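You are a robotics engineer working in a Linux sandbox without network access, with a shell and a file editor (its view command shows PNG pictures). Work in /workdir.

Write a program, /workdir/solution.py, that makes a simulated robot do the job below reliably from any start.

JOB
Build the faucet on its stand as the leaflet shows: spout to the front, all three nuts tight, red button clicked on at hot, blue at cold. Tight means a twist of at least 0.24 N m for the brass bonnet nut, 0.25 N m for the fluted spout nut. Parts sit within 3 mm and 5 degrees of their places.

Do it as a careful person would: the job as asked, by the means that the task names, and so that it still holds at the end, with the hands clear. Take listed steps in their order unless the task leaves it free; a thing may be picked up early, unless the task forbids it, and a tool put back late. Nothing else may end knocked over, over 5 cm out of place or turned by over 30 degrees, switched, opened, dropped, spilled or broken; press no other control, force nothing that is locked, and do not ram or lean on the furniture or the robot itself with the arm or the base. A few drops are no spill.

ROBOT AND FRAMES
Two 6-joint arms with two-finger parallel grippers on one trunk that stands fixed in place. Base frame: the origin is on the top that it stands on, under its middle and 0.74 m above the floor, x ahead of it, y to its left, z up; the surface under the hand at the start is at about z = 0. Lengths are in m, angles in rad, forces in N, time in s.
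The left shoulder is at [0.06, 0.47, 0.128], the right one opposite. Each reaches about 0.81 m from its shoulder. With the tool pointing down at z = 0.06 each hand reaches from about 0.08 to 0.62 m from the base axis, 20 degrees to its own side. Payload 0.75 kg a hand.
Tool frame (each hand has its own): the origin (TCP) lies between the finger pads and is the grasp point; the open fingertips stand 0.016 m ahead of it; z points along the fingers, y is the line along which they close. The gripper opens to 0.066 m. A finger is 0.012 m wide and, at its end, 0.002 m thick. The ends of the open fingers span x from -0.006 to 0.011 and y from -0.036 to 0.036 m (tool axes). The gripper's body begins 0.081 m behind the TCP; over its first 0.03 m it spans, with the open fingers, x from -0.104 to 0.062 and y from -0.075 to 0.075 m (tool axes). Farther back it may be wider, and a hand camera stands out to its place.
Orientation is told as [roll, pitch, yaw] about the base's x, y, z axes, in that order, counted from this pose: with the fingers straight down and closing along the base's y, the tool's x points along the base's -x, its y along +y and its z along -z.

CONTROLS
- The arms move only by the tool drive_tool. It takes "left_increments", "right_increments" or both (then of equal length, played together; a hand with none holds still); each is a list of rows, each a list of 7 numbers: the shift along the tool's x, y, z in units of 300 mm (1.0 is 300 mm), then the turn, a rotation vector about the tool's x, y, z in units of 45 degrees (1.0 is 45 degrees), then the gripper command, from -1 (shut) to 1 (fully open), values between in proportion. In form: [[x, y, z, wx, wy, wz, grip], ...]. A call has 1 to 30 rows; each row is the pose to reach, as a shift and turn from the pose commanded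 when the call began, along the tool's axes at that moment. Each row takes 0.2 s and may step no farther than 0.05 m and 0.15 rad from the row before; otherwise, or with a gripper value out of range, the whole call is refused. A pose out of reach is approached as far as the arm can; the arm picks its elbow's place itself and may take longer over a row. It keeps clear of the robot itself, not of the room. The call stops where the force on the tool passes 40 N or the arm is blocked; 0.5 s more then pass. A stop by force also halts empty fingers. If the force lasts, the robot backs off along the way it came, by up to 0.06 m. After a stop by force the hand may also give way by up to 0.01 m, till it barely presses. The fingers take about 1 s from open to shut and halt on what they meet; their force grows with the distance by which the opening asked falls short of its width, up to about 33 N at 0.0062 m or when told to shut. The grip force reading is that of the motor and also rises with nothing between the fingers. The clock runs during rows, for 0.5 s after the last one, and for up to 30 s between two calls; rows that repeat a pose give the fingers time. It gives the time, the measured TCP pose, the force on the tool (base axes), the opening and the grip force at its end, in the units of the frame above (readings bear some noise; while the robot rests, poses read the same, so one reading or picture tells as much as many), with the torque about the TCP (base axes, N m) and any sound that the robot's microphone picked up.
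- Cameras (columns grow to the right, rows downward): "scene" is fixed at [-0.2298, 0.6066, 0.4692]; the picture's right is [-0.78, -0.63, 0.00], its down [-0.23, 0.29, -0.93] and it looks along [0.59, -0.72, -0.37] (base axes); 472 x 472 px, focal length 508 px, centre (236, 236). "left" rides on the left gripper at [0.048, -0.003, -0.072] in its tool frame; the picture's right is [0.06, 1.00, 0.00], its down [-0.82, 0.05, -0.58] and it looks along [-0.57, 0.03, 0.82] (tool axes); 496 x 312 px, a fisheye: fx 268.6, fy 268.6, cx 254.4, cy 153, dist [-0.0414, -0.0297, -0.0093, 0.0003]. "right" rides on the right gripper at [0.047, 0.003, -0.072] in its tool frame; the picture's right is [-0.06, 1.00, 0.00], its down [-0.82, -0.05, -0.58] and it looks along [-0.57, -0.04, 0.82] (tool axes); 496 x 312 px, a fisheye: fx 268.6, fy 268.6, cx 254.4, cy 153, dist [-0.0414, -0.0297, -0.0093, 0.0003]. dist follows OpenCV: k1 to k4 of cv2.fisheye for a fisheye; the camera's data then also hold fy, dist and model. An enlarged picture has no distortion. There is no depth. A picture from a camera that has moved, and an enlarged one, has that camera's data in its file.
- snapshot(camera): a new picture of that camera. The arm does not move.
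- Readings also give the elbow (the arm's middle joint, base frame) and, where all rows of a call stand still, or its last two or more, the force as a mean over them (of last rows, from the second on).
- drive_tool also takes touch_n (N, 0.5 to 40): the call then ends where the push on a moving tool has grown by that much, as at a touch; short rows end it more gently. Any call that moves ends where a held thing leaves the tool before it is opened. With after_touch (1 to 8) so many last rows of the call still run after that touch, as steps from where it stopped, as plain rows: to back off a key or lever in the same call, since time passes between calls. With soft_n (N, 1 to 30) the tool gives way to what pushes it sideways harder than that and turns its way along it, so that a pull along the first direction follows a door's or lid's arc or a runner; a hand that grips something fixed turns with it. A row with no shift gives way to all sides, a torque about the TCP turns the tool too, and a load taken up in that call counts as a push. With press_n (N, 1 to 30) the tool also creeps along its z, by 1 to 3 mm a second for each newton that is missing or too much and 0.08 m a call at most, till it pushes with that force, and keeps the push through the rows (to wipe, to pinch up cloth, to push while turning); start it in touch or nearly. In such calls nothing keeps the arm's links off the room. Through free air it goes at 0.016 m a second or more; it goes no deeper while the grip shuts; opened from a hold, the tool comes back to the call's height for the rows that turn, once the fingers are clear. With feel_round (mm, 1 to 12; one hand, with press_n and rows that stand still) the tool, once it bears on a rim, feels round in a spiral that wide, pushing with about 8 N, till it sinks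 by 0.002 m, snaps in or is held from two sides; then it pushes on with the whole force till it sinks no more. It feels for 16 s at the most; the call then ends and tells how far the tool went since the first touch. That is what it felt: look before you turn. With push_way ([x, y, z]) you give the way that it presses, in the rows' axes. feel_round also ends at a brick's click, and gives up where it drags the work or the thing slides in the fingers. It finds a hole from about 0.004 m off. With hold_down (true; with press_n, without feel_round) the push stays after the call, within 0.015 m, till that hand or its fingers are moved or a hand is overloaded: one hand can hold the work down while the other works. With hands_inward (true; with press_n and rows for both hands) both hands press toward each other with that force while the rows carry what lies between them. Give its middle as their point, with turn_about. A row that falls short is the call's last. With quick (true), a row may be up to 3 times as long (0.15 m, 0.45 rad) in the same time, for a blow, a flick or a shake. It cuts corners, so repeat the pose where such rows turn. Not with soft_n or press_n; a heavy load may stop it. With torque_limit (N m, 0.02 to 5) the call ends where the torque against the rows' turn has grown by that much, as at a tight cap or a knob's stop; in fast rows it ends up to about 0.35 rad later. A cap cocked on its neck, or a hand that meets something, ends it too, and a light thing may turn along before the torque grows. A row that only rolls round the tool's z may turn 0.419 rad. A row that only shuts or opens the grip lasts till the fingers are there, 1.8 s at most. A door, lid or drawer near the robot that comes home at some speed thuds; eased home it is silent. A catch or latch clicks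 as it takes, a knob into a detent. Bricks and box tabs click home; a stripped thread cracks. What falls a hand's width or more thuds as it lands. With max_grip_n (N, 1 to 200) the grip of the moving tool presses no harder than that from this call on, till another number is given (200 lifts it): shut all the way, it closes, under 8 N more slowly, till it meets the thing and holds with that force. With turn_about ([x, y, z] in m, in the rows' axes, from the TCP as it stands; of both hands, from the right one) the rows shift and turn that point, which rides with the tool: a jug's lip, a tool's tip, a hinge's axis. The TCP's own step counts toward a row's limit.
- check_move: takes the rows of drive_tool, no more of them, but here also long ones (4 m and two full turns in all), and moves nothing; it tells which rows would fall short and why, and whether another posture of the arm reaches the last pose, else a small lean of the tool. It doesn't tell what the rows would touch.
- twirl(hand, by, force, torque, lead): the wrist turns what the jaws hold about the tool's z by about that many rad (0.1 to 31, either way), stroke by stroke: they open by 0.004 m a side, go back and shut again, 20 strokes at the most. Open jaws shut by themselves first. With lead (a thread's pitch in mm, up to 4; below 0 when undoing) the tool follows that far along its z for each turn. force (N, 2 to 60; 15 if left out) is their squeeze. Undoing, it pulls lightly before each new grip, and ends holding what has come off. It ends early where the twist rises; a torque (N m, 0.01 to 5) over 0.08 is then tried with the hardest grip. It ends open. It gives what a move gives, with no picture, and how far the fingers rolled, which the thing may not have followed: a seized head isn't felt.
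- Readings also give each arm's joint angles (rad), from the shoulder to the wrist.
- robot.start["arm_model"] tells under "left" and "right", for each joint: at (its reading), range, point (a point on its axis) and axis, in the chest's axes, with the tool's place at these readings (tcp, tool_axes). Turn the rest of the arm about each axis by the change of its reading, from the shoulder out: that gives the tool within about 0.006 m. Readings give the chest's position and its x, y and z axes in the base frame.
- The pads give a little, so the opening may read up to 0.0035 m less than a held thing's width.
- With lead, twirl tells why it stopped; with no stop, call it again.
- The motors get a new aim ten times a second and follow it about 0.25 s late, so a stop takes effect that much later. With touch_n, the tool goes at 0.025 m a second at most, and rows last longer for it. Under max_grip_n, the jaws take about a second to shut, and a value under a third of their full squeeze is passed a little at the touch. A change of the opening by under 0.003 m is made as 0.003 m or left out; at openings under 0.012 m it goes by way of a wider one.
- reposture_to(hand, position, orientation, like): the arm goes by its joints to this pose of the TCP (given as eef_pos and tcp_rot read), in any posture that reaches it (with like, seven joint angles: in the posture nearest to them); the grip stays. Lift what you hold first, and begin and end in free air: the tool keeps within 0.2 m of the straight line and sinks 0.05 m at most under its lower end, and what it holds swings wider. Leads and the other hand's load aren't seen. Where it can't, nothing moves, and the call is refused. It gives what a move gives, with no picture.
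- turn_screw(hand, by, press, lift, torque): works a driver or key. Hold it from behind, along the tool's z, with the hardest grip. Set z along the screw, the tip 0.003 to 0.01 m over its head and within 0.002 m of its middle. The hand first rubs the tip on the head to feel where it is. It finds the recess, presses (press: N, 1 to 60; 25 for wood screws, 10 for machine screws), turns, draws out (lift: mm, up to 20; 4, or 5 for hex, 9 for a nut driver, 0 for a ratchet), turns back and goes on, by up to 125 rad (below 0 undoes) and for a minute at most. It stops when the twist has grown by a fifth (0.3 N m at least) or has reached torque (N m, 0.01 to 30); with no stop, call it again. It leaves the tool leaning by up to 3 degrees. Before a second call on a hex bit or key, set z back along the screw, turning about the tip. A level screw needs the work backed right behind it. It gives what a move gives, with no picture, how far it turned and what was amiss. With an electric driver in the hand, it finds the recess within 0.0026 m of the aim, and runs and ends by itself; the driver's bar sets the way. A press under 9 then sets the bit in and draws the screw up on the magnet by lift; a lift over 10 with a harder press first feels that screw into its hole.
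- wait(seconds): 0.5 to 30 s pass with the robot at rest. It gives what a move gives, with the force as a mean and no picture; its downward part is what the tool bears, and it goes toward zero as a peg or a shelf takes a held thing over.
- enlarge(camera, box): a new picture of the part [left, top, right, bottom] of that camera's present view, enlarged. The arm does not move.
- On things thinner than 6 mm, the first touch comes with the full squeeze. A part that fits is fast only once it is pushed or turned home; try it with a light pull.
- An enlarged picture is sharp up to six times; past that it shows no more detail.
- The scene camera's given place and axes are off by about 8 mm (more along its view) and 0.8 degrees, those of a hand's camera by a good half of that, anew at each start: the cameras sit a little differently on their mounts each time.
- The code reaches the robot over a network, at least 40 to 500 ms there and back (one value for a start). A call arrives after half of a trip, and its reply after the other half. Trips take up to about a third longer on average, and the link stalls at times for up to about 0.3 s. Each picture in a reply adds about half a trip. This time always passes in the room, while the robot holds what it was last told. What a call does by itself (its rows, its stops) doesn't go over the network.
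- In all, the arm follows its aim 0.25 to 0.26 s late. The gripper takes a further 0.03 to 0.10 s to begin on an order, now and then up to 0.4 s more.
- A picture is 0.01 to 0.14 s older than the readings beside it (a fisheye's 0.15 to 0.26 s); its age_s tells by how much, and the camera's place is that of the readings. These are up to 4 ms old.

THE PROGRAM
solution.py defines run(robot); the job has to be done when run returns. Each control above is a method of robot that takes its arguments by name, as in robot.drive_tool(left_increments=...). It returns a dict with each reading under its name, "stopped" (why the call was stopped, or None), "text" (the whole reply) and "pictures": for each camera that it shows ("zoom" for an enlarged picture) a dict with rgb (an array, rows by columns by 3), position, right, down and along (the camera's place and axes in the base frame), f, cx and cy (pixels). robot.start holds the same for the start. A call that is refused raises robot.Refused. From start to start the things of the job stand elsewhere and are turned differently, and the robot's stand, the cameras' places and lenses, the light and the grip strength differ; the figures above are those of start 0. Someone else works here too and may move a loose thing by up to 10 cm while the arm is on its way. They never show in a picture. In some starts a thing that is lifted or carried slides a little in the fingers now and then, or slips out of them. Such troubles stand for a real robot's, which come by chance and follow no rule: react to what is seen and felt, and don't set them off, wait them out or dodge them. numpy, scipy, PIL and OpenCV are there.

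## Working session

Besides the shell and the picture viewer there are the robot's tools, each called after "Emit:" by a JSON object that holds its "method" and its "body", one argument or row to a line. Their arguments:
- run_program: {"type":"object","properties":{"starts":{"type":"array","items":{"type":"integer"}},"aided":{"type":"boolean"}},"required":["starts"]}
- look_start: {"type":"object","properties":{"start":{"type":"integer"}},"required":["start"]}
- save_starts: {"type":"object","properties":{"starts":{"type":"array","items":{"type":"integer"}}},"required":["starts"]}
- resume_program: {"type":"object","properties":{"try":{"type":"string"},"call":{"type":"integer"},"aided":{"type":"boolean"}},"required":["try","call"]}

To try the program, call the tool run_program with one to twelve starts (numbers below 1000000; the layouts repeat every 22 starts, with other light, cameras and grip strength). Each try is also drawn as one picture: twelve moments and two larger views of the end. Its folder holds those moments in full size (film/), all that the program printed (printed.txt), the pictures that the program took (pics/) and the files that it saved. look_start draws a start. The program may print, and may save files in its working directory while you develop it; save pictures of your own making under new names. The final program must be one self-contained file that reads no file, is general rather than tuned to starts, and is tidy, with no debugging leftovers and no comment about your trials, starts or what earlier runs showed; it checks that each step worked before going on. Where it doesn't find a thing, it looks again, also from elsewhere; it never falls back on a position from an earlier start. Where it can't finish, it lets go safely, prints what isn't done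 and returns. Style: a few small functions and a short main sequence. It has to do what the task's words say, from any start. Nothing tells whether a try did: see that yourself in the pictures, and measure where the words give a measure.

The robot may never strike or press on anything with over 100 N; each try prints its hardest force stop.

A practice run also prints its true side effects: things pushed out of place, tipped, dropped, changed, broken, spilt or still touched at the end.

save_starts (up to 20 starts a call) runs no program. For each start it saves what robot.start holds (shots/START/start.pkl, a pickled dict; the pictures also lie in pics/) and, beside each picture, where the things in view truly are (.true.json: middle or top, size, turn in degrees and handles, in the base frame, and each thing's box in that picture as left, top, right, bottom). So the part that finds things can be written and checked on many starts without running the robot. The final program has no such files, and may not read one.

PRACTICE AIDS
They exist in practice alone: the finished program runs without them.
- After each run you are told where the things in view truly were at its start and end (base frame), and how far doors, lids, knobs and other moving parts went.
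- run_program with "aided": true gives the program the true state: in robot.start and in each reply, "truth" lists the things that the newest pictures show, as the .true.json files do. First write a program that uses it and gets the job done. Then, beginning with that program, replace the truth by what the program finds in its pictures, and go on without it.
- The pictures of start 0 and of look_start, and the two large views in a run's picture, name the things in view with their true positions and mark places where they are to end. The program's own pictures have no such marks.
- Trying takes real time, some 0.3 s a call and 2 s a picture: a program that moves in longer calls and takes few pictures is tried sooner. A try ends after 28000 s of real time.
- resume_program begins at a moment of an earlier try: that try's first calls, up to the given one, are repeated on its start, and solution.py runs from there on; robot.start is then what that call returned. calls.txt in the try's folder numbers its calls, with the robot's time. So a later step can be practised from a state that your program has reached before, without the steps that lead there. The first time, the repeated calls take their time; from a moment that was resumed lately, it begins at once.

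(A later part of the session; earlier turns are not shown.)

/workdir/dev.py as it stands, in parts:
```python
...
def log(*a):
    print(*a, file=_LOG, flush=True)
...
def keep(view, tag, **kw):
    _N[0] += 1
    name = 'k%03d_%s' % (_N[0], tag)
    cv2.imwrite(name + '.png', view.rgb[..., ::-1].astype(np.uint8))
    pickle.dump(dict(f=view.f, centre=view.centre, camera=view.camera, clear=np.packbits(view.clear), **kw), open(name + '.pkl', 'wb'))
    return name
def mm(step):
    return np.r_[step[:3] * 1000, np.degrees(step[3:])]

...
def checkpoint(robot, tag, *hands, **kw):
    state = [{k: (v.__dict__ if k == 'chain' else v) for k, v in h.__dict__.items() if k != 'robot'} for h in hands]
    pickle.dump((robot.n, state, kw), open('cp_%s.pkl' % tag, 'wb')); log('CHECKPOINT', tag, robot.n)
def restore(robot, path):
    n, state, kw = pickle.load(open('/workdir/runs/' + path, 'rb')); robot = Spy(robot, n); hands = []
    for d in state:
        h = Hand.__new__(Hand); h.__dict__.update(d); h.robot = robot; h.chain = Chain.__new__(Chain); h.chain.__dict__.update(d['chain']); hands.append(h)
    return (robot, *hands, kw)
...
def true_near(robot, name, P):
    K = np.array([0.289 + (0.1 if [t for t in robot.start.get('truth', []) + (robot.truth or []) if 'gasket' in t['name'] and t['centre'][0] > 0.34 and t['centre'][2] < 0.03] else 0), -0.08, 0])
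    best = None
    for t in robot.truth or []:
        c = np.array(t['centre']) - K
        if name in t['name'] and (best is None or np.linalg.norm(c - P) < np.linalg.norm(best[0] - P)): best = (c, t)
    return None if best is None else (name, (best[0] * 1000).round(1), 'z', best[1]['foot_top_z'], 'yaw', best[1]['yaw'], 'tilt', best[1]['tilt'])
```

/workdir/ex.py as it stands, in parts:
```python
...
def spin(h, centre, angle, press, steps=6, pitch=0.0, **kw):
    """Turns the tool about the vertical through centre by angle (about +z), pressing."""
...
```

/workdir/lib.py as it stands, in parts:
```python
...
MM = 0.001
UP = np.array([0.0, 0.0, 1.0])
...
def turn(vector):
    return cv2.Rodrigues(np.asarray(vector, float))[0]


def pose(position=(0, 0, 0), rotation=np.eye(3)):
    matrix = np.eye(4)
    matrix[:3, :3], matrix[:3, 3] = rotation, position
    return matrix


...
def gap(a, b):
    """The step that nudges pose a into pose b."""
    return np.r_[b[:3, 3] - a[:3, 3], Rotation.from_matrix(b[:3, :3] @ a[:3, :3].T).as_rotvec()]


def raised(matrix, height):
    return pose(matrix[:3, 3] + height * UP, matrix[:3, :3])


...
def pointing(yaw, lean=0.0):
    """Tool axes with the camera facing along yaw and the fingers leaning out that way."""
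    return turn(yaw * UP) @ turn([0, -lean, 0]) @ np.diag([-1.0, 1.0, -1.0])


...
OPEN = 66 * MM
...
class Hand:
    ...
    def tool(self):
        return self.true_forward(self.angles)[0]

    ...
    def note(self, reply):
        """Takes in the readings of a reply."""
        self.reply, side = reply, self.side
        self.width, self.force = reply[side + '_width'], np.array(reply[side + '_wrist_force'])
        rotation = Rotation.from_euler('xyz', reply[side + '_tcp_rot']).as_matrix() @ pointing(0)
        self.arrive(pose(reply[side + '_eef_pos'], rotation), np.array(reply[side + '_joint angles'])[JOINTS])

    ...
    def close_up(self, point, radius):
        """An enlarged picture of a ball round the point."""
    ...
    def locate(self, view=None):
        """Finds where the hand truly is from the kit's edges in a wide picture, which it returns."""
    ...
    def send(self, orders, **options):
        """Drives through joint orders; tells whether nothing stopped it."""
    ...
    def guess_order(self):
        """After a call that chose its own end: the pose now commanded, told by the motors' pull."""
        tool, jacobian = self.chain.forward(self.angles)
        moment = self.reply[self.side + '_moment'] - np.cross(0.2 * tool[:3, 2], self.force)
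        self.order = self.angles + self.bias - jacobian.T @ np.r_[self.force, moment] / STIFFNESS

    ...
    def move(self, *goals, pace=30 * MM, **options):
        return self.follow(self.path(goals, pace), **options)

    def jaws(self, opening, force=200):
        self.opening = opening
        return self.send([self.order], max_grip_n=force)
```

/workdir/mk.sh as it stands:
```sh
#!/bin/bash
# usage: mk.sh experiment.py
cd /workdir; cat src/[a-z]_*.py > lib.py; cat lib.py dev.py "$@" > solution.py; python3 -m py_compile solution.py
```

```bash
cd /workdir && cat dev.py ex.py e4.py
```

```text
# ---- development aids
import pickle, time
np.set_printoptions(precision=2, suppress=True, linewidth=200)
_LOG = open('dev.log', 'w') if __name__ != 'lib' else None
def log(*a):
    print(*a, file=_LOG, flush=True)
_N = [0]
def keep(view, tag, **kw):
    _N[0] += 1
    name = 'k%03d_%s' % (_N[0], tag)
    cv2.imwrite(name + '.png', view.rgb[..., ::-1].astype(np.uint8))
    pickle.dump(dict(f=view.f, centre=view.centre, camera=view.camera, clear=np.packbits(view.clear), **kw), open(name + '.pkl', 'wb'))
    return name
def mm(step):
    return np.r_[step[:3] * 1000, np.degrees(step[3:])]

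class Spy:
    """Counts calls, logs texts."""
    def __init__(self, robot, n=0):
        self._r, self.n, self.start, self.Refused, self.truth = robot, n, robot.start, robot.Refused, robot.start.get('truth')
    def __getattr__(self, name):
        f = getattr(self._r, name)
        def call(**kw):
            r = f(**kw); self.n += 1
            if r.get('truth'): self.truth = r['truth']
            extra = [l for l in r['text'].split('\n') if not l.startswith(('time', 'left_', 'right_', 'chest', 'truth', 'stops so far', 'left joints allow', 'right joints allow')) and name != 'enlarge']
            if extra: log('   #%d %s:' % (self.n, name), ' | '.join(extra)[:500])
            return r
        return call
def checkpoint(robot, tag, *hands, **kw):
    state = [{k: (v.__dict__ if k == 'chain' else v) for k, v in h.__dict__.items() if k != 'robot'} for h in hands]
    pickle.dump((robot.n, state, kw), open('cp_%s.pkl' % tag, 'wb')); log('CHECKPOINT', tag, robot.n)
def restore(robot, path):
    n, state, kw = pickle.load(open('/workdir/runs/' + path, 'rb')); robot = Spy(robot, n); hands = []
    for d in state:
        h = Hand.__new__(Hand); h.__dict__.update(d); h.robot = robot; h.chain = Chain.__new__(Chain); h.chain.__dict__.update(d['chain']); hands.append(h)
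    return (robot, *hands, kw)
def draw(view, shape, place):
    cam = invert(place) @ view.camera
    px = view.pixels(shape.outline(cam[:3, 3])[0], cam)
    im = np.ascontiguousarray(view.rgb.astype(np.uint8)[..., ::-1])
    for p in px[view.shows(px)]: cv2.circle(im, tuple(int(t) for t in np.round(p * 8)), 8, (0, 255, 0), -1, cv2.LINE_AA, 3)
    return im
def keep_fit(view, tag, shape, place, **kw):
    name = keep(view, tag, place=place, **kw); cv2.imwrite('o' + name[1:] + '.jpg', draw(view, shape, place)[::-1, ::-1])
def true_near(robot, name, P):
    K = np.array([0.289 + (0.1 if [t for t in robot.start.get('truth', []) + (robot.truth or []) if 'gasket' in t['name'] and t['centre'][0] > 0.34 and t['centre'][2] < 0.03] else 0), -0.08, 0])
    best = None
    for t in robot.truth or []:
        c = np.array(t['centre']) - K
        if name in t['name'] and (best is None or np.linalg.norm(c - P) < np.linalg.norm(best[0] - P)): best = (c, t)
    return None if best is None else (name, (best[0] * 1000).round(1), 'z', best[1]['foot_top_z'], 'yaw', best[1]['yaw'], 'tilt', best[1]['tilt'])

def calibrate(robot):
    L, R = Hand(robot, 'left'), Hand(robot, 'right')
    L.move(pose([0.22, 0.33, 0.27], pointing(-0.5)))
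    R.move(pose([0.33, -0.15, 0.28], pointing(0)))
    v = R.picture([20, 0, 490, 200])
    L.kit = R.kit = find_kit(v)
    for h, sg in ((R, -1), (L, 1)):
        if h is L:
            L.errors[14:18] = R.errors[14:18]
        for y, z, yaw, lean in ((0.15, 0.22, 0, 0), (0.15, 0.22, 0.7, 0), (0.28, 0.2, 1.5, 0), (0.25, 0.16, -0.5, 0), (0.2, 0.15, 0.3, 0.35), (0.25, 0.14, 1.0, 0.3), (0.22, 0.14, 0, 0)):
            if h is L: y = max(y, 0.22)
            h.move(pose([0.0, sg * y, z], pointing(-sg * yaw, lean)))
            v = h.locate()
            log(h.side, 'share %.2f' % v.share, 'innov', mm(h.innov), 'cam', mm(h.errors[8:14]))
        for y, z, yaw, lean in ((0.28, 0.14, 0.5, 0), (0.25, 0.16, -0.5, 0)):
            h.move(pose([0.0, sg * y, z], pointing(-sg * yaw, lean)))
            v = h.find_fingertips()
            log('tips share %.2f' % v.share, mm(h.innov), 'seat', mm(gap(h.mount, h.seat)))
        h.move(pose([-0.05, sg * 0.35, 0.27], pointing(-sg * 0.5)))
    return L, R

def lattice(reach, step, *axes):
    ticks = np.arange(-round(reach / step), round(reach / step) + 1) * step
    return np.stack(np.meshgrid(*[ticks] * len(axes)), -1).reshape(-1, len(axes)) @ np.array(axes, float)

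def snap(view, shape, place, shifts, doubt):
    pts, along, _ = shape.outline(placed(invert(place), view.eye))
    pts, along = placed(place, pts), along @ place[:3, :3].T
    px = view.f * np.linalg.norm(shifts[1] - shifts[0]) / np.linalg.norm(place[:3, 3] - view.eye)
    score = view.agreement(pts, along, shifts, max(0.5, round(px) / 2))
    start = np.r_[shifts[score.argmax()], 0, 0, 0]
    step, info, share = fit(view, shape.outline, lambda s: invert(nudged(place, s)) @ view.camera, doubt, start, farthest=2 * px + 2)
    return nudged(place, step), share, score.max()

def approach(h, goal, within=0.5 * MM, tries=4, lift=8 * MM):
    aim = goal.copy()
    for k in range(tries):
        h.move(*([raised(aim, lift)] if k else []), aim, pace=8 * MM, rest=2)
        miss = gap(h.tool, goal)
        if np.hypot(*miss[:2]) < within: break
        aim = nudged(aim, miss * 0.5)
    log('  approach', k + 1, mm(miss))
    return aim

def pick(h, tag, shape, place, width, low, yaw, lean=0, force=200, radius=0.03, x=2 * MM, spare=14 * MM):
    """low: height of the fingertips above the part's foot"""
    rot = pointing(yaw, lean)
    top = max(s.profile[:, 1].max() for s in shape.solids[:1])
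    def grasp(place): return pose(place[:3, 3] + UP * (low + 5 * MM * np.sin(abs(lean))) - rot @ [x, 0, TIP], rot)
    hover = raised(grasp(place), top - low + 0.012)
    h.opening = OPEN
    h.move(pose([*h.tool[:2, 3], 0.17], h.tool[:3, :3]), pose([*hover[:2, 3], 0.17], rot), hover, rest=2)
    h.locate()
    v = h.close_up(place[:3, 3] + UP * top / 2, radius)
    p2, share, score = snap(v, shape, place, lattice(4 * MM, 0.5 * MM, [1, 0, 0], [0, 1, 0]), spread(4 * MM, 4 * MM, 0.3 * MM, 0.002, 0.002, 0.002))
    keep_fit(v, tag + '_pre', shape, p2)
    log(tag, 'at', p2[:3, 3] * 1000, 'share %.2f score %.2f' % (share, score))
    h.opening = min(OPEN, width + spare)
    goal = grasp(p2)
    h.move(raised(goal, top - low + 0.004))
    h.move(goal, pace=8 * MM, rest=2)
    log('  grasp miss', mm(gap(h.tool, goal)))
    before = h.tool
    h.jaws(0, force); h.send([h.order] * 3)
    log('  shut: width', h.width, 'grip', h.reply[h.side + '_grasp_force'], 'moved', mm(gap(before, h.tool)))
    grip = invert(h.tool) @ p2
    log('  grip', grip[:3, 3] * 1000); grip[1, 3] = 0
    h.move(raised(h.tool, 0.02), pace=5 * MM)
    h.move(raised(h.tool, 0.03), rest=2)
    return in_hand(h, tag, shape, grip, radius)

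def in_hand(h, tag, shape, grip, radius=0.03, reach=3 * MM):
    top = max(s.profile[:, 1].max() for s in shape.solids[:1])
    v = h.close_up(placed(h.tool @ grip, UP * top * 0.7), radius)
    v.camera = h.seat
    g2, share, score = snap(v, shape, grip, lattice(reach, 0.4 * MM, [1, 0, 0], [0, 0, 1]), spread(2 * MM, 0.4 * MM, 2 * MM, 0.005, 0.03, 0.005))
    keep_fit(v, tag + '_held', shape, g2, width=h.width)
    log('  held', mm(gap(grip, g2)), 'share %.2f score %.2f' % (share, score), 'width', h.width)
    return g2 if USE_HELD else grip

def over(h, tag, shape, grip, seat, entry, yaw, radius=0.03, off=(0, 0), high=0.16):
    """Brings the part's foot to 3 mm above the entry height."""
    g0 = h.tool @ grip
    rot = turn((yaw - np.arctan2(-h.tool[1, 0], -h.tool[0, 0])) * UP) @ g0[:3, :3]
    rot = turn(np.arctan2(rot[1, 0], rot[0, 0]) * UP)
    tgt = lambda z: pose([seat[0] + off[0], seat[1] + off[1], z], rot) @ invert(grip)
    h.move(raised(h.tool, high - 0.025 - g0[2, 3]), tgt(max(high - 0.025, entry + 0.012)), tgt(entry + 0.012), rest=2)
    h.locate()
    grip = in_hand(h, tag, shape, grip, radius, 1.2 * MM)
    aim = approach(h, tgt(entry + 0.003))
    return grip, aim

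def lower(h, grip, aim, z_to, step=4 * MM, tag=''):
    """Steps down to the part height z_to, logging how the part follows."""
    z0 = (aim @ grip)[2, 3]
    base = h.order.copy(); a0 = h.angles_for(aim); lead = None
    for z in [*np.arange(z0 - step, z_to, -step), z_to]:
        a = h.angles_for(raised(aim, z - z0))
        if lead is None: lead = np.where(abs(a - a0) > 1.5e-3 * step / (4 * MM), h.bias + np.sign(a - a0) * h.play, base - a0)
        ok = h.send([(h.order + a + lead) / 2, a + lead])
        p = h.tool @ grip
        log('  %s aim z %.1f part' % (tag, z * 1000), p[:3, 3] * 1000, 'tilt', np.degrees(p[:2, 2]), 'F', h.force, 'w', h.width, '' if ok else h.reply['stopped'])
        if not ok: break

def let_go(h, tag, shape, grip, opening, name=None):
    p = h.tool @ grip
    h.move(h.tool, free=False) if False else None
    h.order_back = None
    h.send([h.angles + h.bias + np.clip(h.order - h.angles - h.bias, -h.play, h.play)] * 2)
    h.jaws(opening)
    h.move(raised(h.tool, 0.015), pace=5 * MM); h.opening = OPEN
    h.move(raised(h.tool, 0.035), rest=2)
    h.locate()
    top = max(s.profile[:, 1].max() for s in shape.solids[:1])
    v = h.close_up(p[:3, 3] + UP * top / 2, 0.04)
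    p2, share, score = snap(v, shape, p, lattice(3 * MM, 0.75 * MM, [1, 0, 0], [0, 1, 0], [0, 0, 1]), spread(2 * MM, 2 * MM, 3 * MM, 0.02, 0.02, 0.02))
    keep_fit(v, tag + '_set', shape, p2)
    log(tag, 'set', p2[:3, 3] * 1000, 'share %.2f' % share, true_near(h.robot, name or tag, p[:3, 3]))
P = lambda x, y, z, yaw=0: pose(np.array([x, y, z]) * MM, turn(yaw * UP))

def push(h, grip, aim, z_to, most=30, step=3 * MM, tag='', least=0):
    z0 = (aim @ grip)[2, 3]; force = 0
    for k in range(40):
        z = (h.tool @ grip)[2, 3]
        a = h.angles_for(raised(aim, z - step - z0))
        J = h.true_forward(a)[1]
        way = np.linalg.solve(J, [0, 0, -1, 0, 0, 0]); way = np.clip(way / 0.5, -1, 1)
        order = a + h.bias + way * h.play - force * J[2] / STIFFNESS
        ok = h.send([(h.order + order) / 2, order])
        p = h.tool @ grip
        Jc = h.chain.forward(h.angles); m = h.reply[h.side + '_moment'] - np.cross(0.2 * Jc[0][:3, 2], h.force)
        log('  %s F %2d part' % (tag, force), p[:3, 3] * 1000, 'tilt', np.degrees(p[:2, 2]), 'F', h.force, 'w', h.width, '' if ok else h.reply['stopped'])
        if not ok: break
        if z - p[2, 3] < step / 2:
            if force >= most or h.force[2] > 33 or (p[2, 3] < z_to and h.force[2] >= least): break
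            force += 4
        elif z - p[2, 3] > 1.5 * step: force = max(0, force - 4)

USE_HELD = False
def stem(h, y, yaw):
    h.opening = OPEN
    h.move(raised(h.tool, 0.15 - h.tool[2, 3]), pose([0, y, 0.155], pointing(yaw)), rest=2)
    h.locate()
    v = h.close_up(np.array([0, y, 0.112]), 0.02)
    p, share, score = snap(v, STEM, pose([0, y, 0.102]), lattice(4 * MM, 0.3 * MM, [1, 0, 0], [0, 1, 0]), spread(3 * MM, 3 * MM, 0.1 * MM, 0.02, 0.02, 0.001))
    keep_fit(v, 'stem', STEM, p)
    tip = placed(p, 0.02 * UP)
    log('stem tip', tip * 1000, 'share %.2f' % share, np.degrees(p[:2, 2]))
    return tip

def spin(h, centre, angle, press, steps=6, pitch=0.0, **kw):
    """Turns the tool about the vertical through centre by angle (about +z), pressing."""
    t0 = h.tool
    for k in range(1, steps + 1):
        orders = []
        z = h.tool[2, 3]
        n = int(abs(angle) / steps / 0.12) + 1
        for j in range(1, n + 1):
            rot = turn(angle * (k - 1 + j / n) / steps * UP)
            t = pose([*centre, 0], rot) @ pose([-centre[0], -centre[1], 0]) @ t0
            t[2, 3] = z - (1 * MM if press else 0)
            a = h.angles_for(t); J = h.true_forward(a)[1]
            way = np.clip(np.linalg.solve(J, [0, 0, -1 if press else 0, 0, 0, 0]) / 0.5, -1, 1); way[5] = -np.sign(angle)
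            orders.append(a + h.bias + way * h.play - press * J[2] / STIFFNESS)
        ok = h.send(orders, **kw)
        log('  spin %4.0f' % np.degrees(angle * k / steps), h.tool[:3, 3] * 1000, 'F', h.force, 'M', np.array(h.reply[h.side + '_moment']), 'lead6 %.0f' % ((h.order - h.angles - h.bias)[5] * 1000), 'q6 %.2f' % h.angles[5], 'w', h.width, '' if ok else h.reply['stopped'])
        if not ok or (h.order - h.angles - h.bias)[5] > 0.04: return False
    return True

def run(robot):
    robot, L, R, k = restore(robot, '015_start0/cp_gasket_over.pkl')
    g, aim = k['g'], k['aim']
    push(R, g, aim, 0.080, 40, step=5 * MM, least=25)
    let_go(R, 'gasket', GASKET, g, 36 * MM)
    tip = stem(R, -0.1016, 0.8)
    checkpoint(robot, 'gasket', L, R, tip=tip)
    g = pick(R, 'nut', BONNET, P(-37, -315, 12), 32 * MM, 6 * MM, 0.0, x=0)
    g, aim = over(R, 'nut', BONNET, g, tip, 0.104, 2.0)
    checkpoint(robot, 'nut_over', L, R, g=g, aim=aim)
    aim = nudged(aim, np.r_[-tip[0], -0.1016 - tip[1], 0, 0, 0, 0] * 0.7)
    lower(R, g, k['aim'] if False else nudged(aim, -np.r_[-tip[0], -0.1016 - tip[1], 0, 0, 0, 0] * 0.7), 0.090, 8 * MM)
    push(R, g, aim, 0.080, 4, step=4 * MM)
    checkpoint(robot, 'nut_on', L, R, g=g, aim=aim)
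    spin(R, (0, -0.1016), -np.pi, 4, 9)
    checkpoint(robot, 'nut_1', L, R, g=g, aim=aim)
```

View /workdir/start0/pics/000_scene.png

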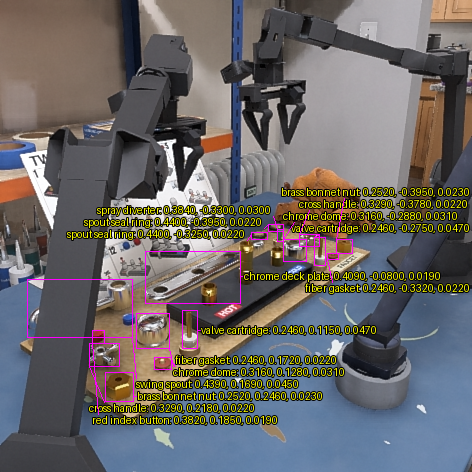

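```bash
cd /workdir && git add -A src dev.py ex.py mk.sh lg >/dev/null 2>&1; git commit -qm "core" ; ./lg 016 | tail -32; ls runs/009_start0 | head -80; cat mont.py side.py ovl.py
```

```text
 F 12 part [1.93 -100.77 77.24] tilt [-0.07 0.26] F [0.9 1.7 26.8] w 0.0237 
gasket set [0.75 -100.46 78.58] share 0.69 ('gasket', array([1., -100., 80.]), 'z', [0.078, 0.082], 'yaw', -44.0, 'tilt', 2)
stem tip [1.35 -99.96 122. ] share 0.64 [-0.01 0.84]
CHECKPOINT gasket 164
nut at [-37.2 -315.42 11.54] share 0.43 score 0.27
 grasp miss [0.34 -0.68 0.17 -0.26 -0.28 0.08]
 shut: width 0.0311 grip 32.9 moved [0.4 -0.27 -0.22 -0.23 -0.19 0.1 ]
 grip [0.02 -0.42 21.61]
 held [-1.31 -0.26 1.96 0.17 -1.05 0.24] share 0.43 score 0.28 width 0.0311
 held [-1.08 -0.23 1.89 0.06 1.33 0.21] share 0.51 score 0.29 width 0.0311
 approach 1 [-0.17 -0.06 1.59 0.45 0.22 0.04]
CHECKPOINT nut_over 178
 aim z 99.0 part [1.67 -100.15 98.89] tilt [-0.3 0.35] F [1.3 1.3 5.4] w 0.0311 
 aim z 91.0 part [1.58 -100.47 90.69] tilt [-0.26 0.39] F [0.9 1.1 4.7] w 0.0311 
 aim z 90.0 part [1.69 -99.98 89.7 ] tilt [-0.26 0.39] F [0.4 1. 3.9] w 0.0311 
 F 0 part [1.36 -100.55 85.96] tilt [-0.39 0.27] F [2.8 2.5 3.7] w 0.0311 
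 F 0 part [1.2 -100.55 82.45] tilt [-0.26 0.02] F [0.6 2.8 4.6] w 0.0311 
 F 0 part [0.92 -100.62 78.69] tilt [-0.03 0.2 ] F [2.7 0.8 4. ] w 0.0311 
 F 0 part [0.84 -100.83 74.58] tilt [-0.04 0.21] F [2.7 0.7 3.6] w 0.0311 
 F 0 part [1.43 -101.08 70.37] tilt [-0.2 0.27] F [3.1 2.5 8.7] w 0.0311 
 F 0 part [1.47 -101.12 70.24] tilt [-0.3 0.09] F [3.6 2.9 18. ] w 0.0311 
CHECKPOINT nut_on 187
 spin -20 [1.13 -101.42 91.61] F [-1.6 -1.9 9.6] M [-0.15 0.41 0.01] lead6 -1 q6 -0.76 w 0.0311 
 spin -40 [0.96 -101.82 91.61] F [-2.8 -5.6 9.9] M [0.36 -0.2 0.03] lead6 0 q6 -0.41 w 0.0311 
 spin -60 [0.72 -102.22 91.32] F [-2.7 -4.6 8.7] M [0.18 -0.16 0.05] lead6 -2 q6 -0.07 w 0.0311 
 spin -80 [0.33 -102.38 91.25] F [-0.3 1.6 11.5] M [-0.29 -0.12 0.09] lead6 4 q6 0.27 w 0.0311 
 spin -100 [-0.12 -102.38 91.15] F [1.6 3.2 15.5] M [-0.19 -0.03 0.01] lead6 0 q6 0.62 w 0.0311 
 spin -120 [-0.43 -102.17 90.97] F [1. 1.2 15.5] M [0.24 -0.13 0. ] lead6 -4 q6 0.97 w 0.0311 
 spin -140 [-0.74 -101.96 91.05] F [1.7 0.7 16.3] M [0.11 0.2 0.03] lead6 -3 q6 1.31 w 0.0311 
 spin -160 [-1.12 -101.74 90.85] F [1.4 -0.9 15.2] M [0.14 0.08 0.1 ] lead6 -2 q6 1.66 w 0.0311 
 spin -180 [-1.2 -101.36 90.71] F [-0.3 1.1 16.2] M [0.02 -0.13 0.11] lead6 1 q6 2.01 w 0.0311 
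CHECKPOINT nut_1 196
calls.txt
dev.log
film
film.png
k001_w_cold.pkl
k001_w_cold.png
k002_cold.pkl
k002_cold.png
k003_w_cold2.pkl
k003_w_cold2.png
k004_cold2.pkl
k004_cold2.png
k005_w_centre.pkl
k005_w_centre.png
k006_centre.pkl
k006_centre.png
k007_w_centre2.pkl
k007_w_centre2.png
k008_centre2.pkl
k008_centre2.png
k009_w_cart.pkl
k009_w_cart.png
k010_cart.pkl
k010_cart.png
k011_w_gasket.pkl
k011_w_gasket.png
k012_gasket.pkl
k012_gasket.png
k013_w_nut.pkl
k013_w_nut.png
k014_nut.pkl
k014_nut.png
k015_w_dome.pkl
k015_w_dome.png
k016_dome.pkl
k016_dome.png
k017_w_handle.pkl
k017_w_handle.png
k018_handle.pkl
k018_handle.png
k019_w_ring.pkl
k019_w_ring.png
k020_ring.pkl
k020_ring.png
k021_w_div.pkl
k021_w_div.png
k022_div.pkl
k022_div.png
k023_w_snut.pkl
k023_w_snut.png
k024_snut.pkl
k024_snut.png
k025_w_plate.pkl
k025_w_plate.png
k026_plate.pkl
k026_plate.png
k027_w_hot.pkl
k027_w_hot.png
k028_hot.pkl
k028_hot.png
k029_w_red.pkl
k029_w_red.png
k030_red.pkl
k030_red.png
k031_w_blue.pkl
k031_w_blue.png
k032_blue.pkl
k032_blue.png
k033_w_hub.pkl
k033_w_hub.png
k034_hub.pkl
k034_hub.png
k035_w_spout.pkl
k035_w_spout.png
k036_spout.pkl
k036_spout.png
pics
printed.txt
solution.py
stair.pkl
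import sys
from PIL import Image, ImageDraw
def mont(files, out, cols=3, rot=False, scale=1.0, label=True):
    ims=[Image.open(f).convert('RGB') for f in files]
    if rot: ims=[m.rotate(180) for m in ims]
    if scale!=1: ims=[m.resize((int(m.width*scale),int(m.height*scale)),Image.LANCZOS) for m in ims]
    w=max(m.width for m in ims); h=max(m.height for m in ims)
    rows=(len(ims)+cols-1)//cols
    W=Image.new('RGB',(w*cols,h*rows))
    for i,m in enumerate(ims):
        if label: ImageDraw.Draw(m).text((3,3),files[i].split('/')[-1],fill=(255,255,0))
        W.paste(m,(w*(i%cols),h*(i//cols)))
    W.save(out)
if __name__=='__main__':
    import argparse
    a=argparse.ArgumentParser(); a.add_argument('f',nargs='+'); a.add_argument('-o',default='v/a.png'); a.add_argument('-c',type=int,default=3); a.add_argument('-r',action='store_true'); a.add_argument('-s',type=float,default=1.0)
    a=a.parse_args(); mont(a.f,a.o,a.c,a.r,a.s)
import sys, pickle, numpy as np, cv2
import lib
def load(f):
    d=pickle.load(open(f.replace('.png','.pkl'),'rb')); im=cv2.imread(f)[...,::-1]
    v=lib.View(dict(rgb=im,f=d['f'],cx=d['centre'][0]+.5,cy=d['centre'][1]+.5),d['camera'])
    v.clear=np.unpackbits(d['clear'])[:im.shape[0]*im.shape[1]].reshape(im.shape[:2])
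    return v,d
def side(f,half,z0,z1,P=None,size=490):
    v,d=load(f); P=d['P'] if P is None else np.array(P)*1e-3
    out=lib.unit((P-v.eye)*[1,1,0]); right=np.cross(out,lib.UP)
    s=size/max(2*half,z1-z0)
    u=(np.arange(size)-size/2)/s; z=z1-np.arange(size)/s
    pts=P*[1,1,0]+u[None,:,None]*1e-3*right+z[:,None,None]*1e-3*lib.UP
    im=np.ascontiguousarray(v.colours(v.pixels(pts)).astype(np.uint8)[...,::-1]); g=im.copy()
    for k in range(-100,200,5):
        c=(0,255,255) if k%10==0 else (255,255,255)
        x=int(round(size/2+k*s)); y=int(round((z1-k)*s))
        cv2.line(g,(x,0),(x,size),c,1); cv2.line(g,(0,y),(size,y),c,1)
    im=cv2.addWeighted(im,.7,g,.3,0)
    for k in range(-100,200,10):
        cv2.putText(im,str(k),(2,int((z1-k)*s)-2),0,.4,(0,255,0)); cv2.putText(im,str(k),(int(size/2+k*s)+2,size-4),0,.4,(0,255,0))
    cv2.putText(im,f.split('/')[-1],(200,12),0,.45,(0,255,0))
    return im
def grid(ims,cols,out):
    while len(ims)%cols: ims.append(np.zeros_like(ims[0]))
    cv2.imwrite(out,np.vstack([np.hstack(ims[i:i+cols]) for i in range(0,len(ims),cols)]))
from side import *
from lib import *
def overlay(v, shape, place, up=1, outline=None):
    cam=invert(place)@v.camera
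    pts=(outline or shape.outline)(cam[:3,3])[0]
    px=v.pixels(pts,cam); ok=v.shows(px)
    im=cv2.resize(np.ascontiguousarray(v.rgb.astype(np.uint8)[...,::-1]),None,fx=up,fy=up,interpolation=cv2.INTER_CUBIC)
    for p,o in zip(px,ok):
        cv2.circle(im,tuple(int(t) for t in np.round(((p+.5)*up-.5)*8)),8,(0,255,0) if o else (0,0,255),-1,cv2.LINE_AA,3)
    return im
def fitpart(v,shape,place,sd=(1,1,.3,.01,.01,.01),far=12):
    doubt=spread(np.array(sd[:3])*MM,np.radians(sd[3:]))
    step,info,share=fit(v,shape.outline,lambda s: invert(nudged(place,s))@v.camera,doubt,farthest=far)
    return nudged(place,step),sharebash: git: command not found
```

```bash
cd /workdir && python3 mont.py -r -c 4 -s 0.75 -o v/a.png runs/009_start0/k0{14,16,18,20,22,24,26,30,32,34,36,06}_*.png
cat > e5.py <<'E'

def run(robot):
    robot, L, R, k = restore(robot, '016_start0/cp_nut_1.pkl')
    h = R
    for i in range(4):
        r = robot.twirl(hand='right', by=6.0, force=20, lead=1.8)
        h.note(r); h.guess_order()
        log('twirl', h.tool[:3, 3] * 1000, 'F', h.force, r['right_moment'], 'w', h.width, 'q', h.angles, 't', r['time'], r['stopped'])
    r = robot.wait(seconds=0.5)
    h.opening = OPEN
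    h.move(raised(h.tool, 0.06), rest=2); h.locate()
    v = h.close_up(np.array([0, -0.1016, 0.075]), 0.04); keep(v, 'nut')
    log(true_near(robot, 'nut', np.array([0, -0.1016, 0.075])))
E
./mk.sh ex.py e5.py
```

```text
(no output)
```

Emit:
{"method": "resume_program", "body": {
  "try": "016_start0",
  "call": 196,
  "aided": true
}}

```text
start 0: the program ran to its end; ended at 436 s after 8 calls; force stops 0; side effects: none; picture: runs/017_start0/film.png
truly, at the start (base frame, m): chrome deck plate middle [0.409, -0.08, 0.019], turned -90.0 degrees; valve cartridge middle [0.246, 0.115, 0.047], turned -90.0 degrees; fiber gasket middle [0.246, 0.172, 0.022], turned -90.0 degrees; chrome dome middle [0.316, 0.128, 0.031], turned -90.0 degrees; cross handle middle [0.329, 0.218, 0.022], turned -90.0 degrees; spout seal ring middle [0.44, -0.325, 0.022], turned -90.0 degrees; valve cartridge middle [0.246, -0.275, 0.047], turned -90.0 degrees; fiber gasket middle [0.246, -0.332, 0.022], turned -90.0 degrees; chrome dome middle [0.316, -0.288, 0.031], turned -90.0 degrees; cross handle middle [0.329, -0.378, 0.022], turned -90.0 degrees; spout seal ring middle [0.44, -0.395, 0.022], turned -90.0 degrees; swing spout middle [0.439, 0.169, 0.045], turned -180.0 degrees; spray diverter middle [0.384, -0.33, 0.03], turned -90.0 degrees; brass bonnet nut middle [0.252, 0.246, 0.023], turned -22.0 degrees; red index button middle [0.382, 0.185, 0.019], turned -90.0 degrees; brass bonnet nut middle [0.252, -0.395, 0.023], turned -90.0 degrees
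truly, at the end (base frame, m): chrome deck plate middle [0.288, -0.079, 0.049], turned -90.0 degrees; valve cartridge middle [0.246, 0.115, 0.047], turned -90.0 degrees; fiber gasket middle [0.246, 0.172, 0.022], turned -90.0 degrees; chrome dome middle [0.316, 0.128, 0.031], turned -90.0 degrees; cross handle middle [0.329, 0.218, 0.022], turned -90.0 degrees; spout seal ring middle [0.44, -0.325, 0.022], turned -90.0 degrees; valve cartridge middle [0.289, -0.181, 0.087], turned -44.0 degrees; fiber gasket middle [0.289, -0.18, 0.08], turned -44.0 degrees; chrome dome middle [0.316, -0.288, 0.031], turned -90.0 degrees; cross handle middle [0.329, -0.378, 0.022], turned -90.0 degrees; spout seal ring middle [0.44, -0.395, 0.022], turned -90.0 degrees; swing spout middle [0.439, 0.169, 0.045], turned -180.0 degrees; spray diverter middle [0.384, -0.33, 0.03], turned -90.0 degrees; brass bonnet nut middle [0.252, 0.246, 0.023], turned -22.0 degrees; red index button middle [0.382, 0.185, 0.019], turned -90.0 degrees; brass bonnet nut middle [0.289, -0.181, 0.078], turned 145.0 degrees
```

View /workdir/v/a.png

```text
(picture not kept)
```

```bash
cd /workdir && ./lg 017 700
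```

```text
/workdir/runs/017_start0
 #197 twirl: fingers rolled: 4.643 | strokes: 4
twirl [5.63 -96.79 86.78] F [1.6 2.1 2.9] [-0.16, 0.22, -0.04] w 0.066 q [0.9 0.16 1.86 0.01 1.12 3.06] t 314.3 None
 #198 twirl: fingers rolled: 0.244 | strokes: 3 | stopped: the arm has no room for the strokes
twirl [-1.95 -99.52 74.13] F [-5.2 -8.8 -3.4] [0.02, 0.06, 0.05] w 0.0304 q [0.91 0.19 1.86 0.02 1.14 1.84] t 370.3 the arm has no room for the strokes
 #199 twirl: fingers rolled: 1.955 | strokes: 2 | stopped: the grip shut on nothing
twirl [4.54 -94.18 73.04] F [0.2 -0.1 4.3] [-0.02, -0.1, -0.2] w 0.0469 q [0.9 0.21 1.85 0.03 1.13 2.28] t 431.2 the grip shut on nothing
 #200 twirl: fingers rolled: 0.0 | strokes: 0 | stopped: the jaws are shut, and hold nothing
twirl [4.48 -93.75 73.03] F [0.1 0.3 4.7] [-0.08, -0.12, -0.22] w 0.0467 q [0.9 0.21 1.85 0.03 1.12 2.29] t 433.3 the jaws are shut, and hold nothing
('nut', array([0., -101., 78.]), 'z', [0.067, 0.089], 'yaw', 145.0, 'tilt', 0)
```

```bash
cd /workdir && cat >> ex.py <<'E'

def regrip(h, centre, back, z, wide):
    h.send([h.angles + h.bias + np.clip(h.order - h.angles - h.bias, -h.play, h.play)] * 2)
    h.jaws(wide)
    yaw = np.arctan2(-h.tool[1, 0], -h.tool[0, 0])
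    n = int(back / 1.0) + 1
    h.move(*[pose([*centre, z], pointing(yaw + np.pi + back * (k + 1) / n - np.pi)) @ pose() for k in range(0)] or [pose([*centre, z], turn(back * (k + 1) / n * UP) @ level(h.tool[:3, :3])) for k in range(n)], rest=2)
    b = h.tool
    h.jaws(0); h.send([h.order] * 2)
    log('  regrip at', b[:3, 3] * 1000, '->', mm(gap(b, h.tool)), 'w', h.width, 'q6 %.2f' % h.angles[5])
def level(rot):
    return pointing(np.arctan2(-rot[1, 0], -rot[0, 0]))
E
cat > e5.py <<'E'

def run(robot):
    robot, L, R, k = restore(robot, '016_start0/cp_nut_1.pkl')
    h = R; c = (0, -0.1016)
    for i in range(6):
        regrip(h, c, 4 * np.pi / 3, h.tool[2, 3], 46 * MM)
        checkpoint(robot, 'nut_s%d' % i, L, R)
        if not spin(h, c, -4 * np.pi / 3, 0, 12): break
    checkpoint(robot, 'nut_t', L, R)
    r = robot.wait(seconds=0.5)
    h.jaws(OPEN)
    h.move(raised(h.tool, 0.06), rest=2); h.locate()
    v = h.close_up(np.array([0, -0.1016, 0.075]), 0.04); keep(v, 'nut')
    log(true_near(robot, 'nut', np.array([0, -0.1016, 0.075])))
E
./mk.sh ex.py e5.py
```

```text
(no output)
```

Emit:
{"method": "resume_program", "body": {
  "try": "016_start0",
  "call": 196,
  "aided": true
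}}

```text
start 0: the program ran to its end; ended at 412 s after 105 calls; force stops 0; side effects: none; picture: runs/018_start0/film.png
truly, at the start (base frame, m): chrome deck plate middle [0.409, -0.08, 0.019], turned -90.0 degrees; valve cartridge middle [0.246, 0.115, 0.047], turned -90.0 degrees; fiber gasket middle [0.246, 0.172, 0.022], turned -90.0 degrees; chrome dome middle [0.316, 0.128, 0.031], turned -90.0 degrees; cross handle middle [0.329, 0.218, 0.022], turned -90.0 degrees; spout seal ring middle [0.44, -0.325, 0.022], turned -90.0 degrees; valve cartridge middle [0.246, -0.275, 0.047], turned -90.0 degrees; fiber gasket middle [0.246, -0.332, 0.022], turned -90.0 degrees; chrome dome middle [0.316, -0.288, 0.031], turned -90.0 degrees; cross handle middle [0.329, -0.378, 0.022], turned -90.0 degrees; spout seal ring middle [0.44, -0.395, 0.022], turned -90.0 degrees; swing spout middle [0.439, 0.169, 0.045], turned -180.0 degrees; spray diverter middle [0.384, -0.33, 0.03], turned -90.0 degrees; brass bonnet nut middle [0.252, 0.246, 0.023], turned -22.0 degrees; red index button middle [0.382, 0.185, 0.019], turned -90.0 degrees; brass bonnet nut middle [0.252, -0.395, 0.023], turned -90.0 degrees
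truly, at the end (base frame, m): chrome deck plate middle [0.287, -0.079, 0.049], turned -90.0 degrees; valve cartridge middle [0.246, 0.115, 0.047], turned -90.0 degrees; fiber gasket middle [0.246, 0.172, 0.022], turned -90.0 degrees; chrome dome middle [0.316, 0.128, 0.031], turned -90.0 degrees; cross handle middle [0.329, 0.218, 0.022], turned -90.0 degrees; spout seal ring middle [0.44, -0.325, 0.022], turned -90.0 degrees; valve cartridge middle [0.288, -0.181, 0.087], turned -45.0 degrees; fiber gasket middle [0.288, -0.181, 0.079], turned -46.0 degrees; chrome dome middle [0.316, -0.288, 0.031], turned -90.0 degrees; cross handle middle [0.329, -0.378, 0.022], turned -90.0 degrees; spout seal ring middle [0.44, -0.395, 0.022], turned -90.0 degrees; swing spout middle [0.438, 0.169, 0.045], turned -180.0 degrees; spray diverter middle [0.384, -0.33, 0.03], turned -90.0 degrees; brass bonnet nut middle [0.252, 0.246, 0.023], turned -22.0 degrees; red index button middle [0.382, 0.185, 0.019], turned -90.0 degrees; brass bonnet nut middle [0.288, -0.182, 0.074], turned 13.0 degrees
```

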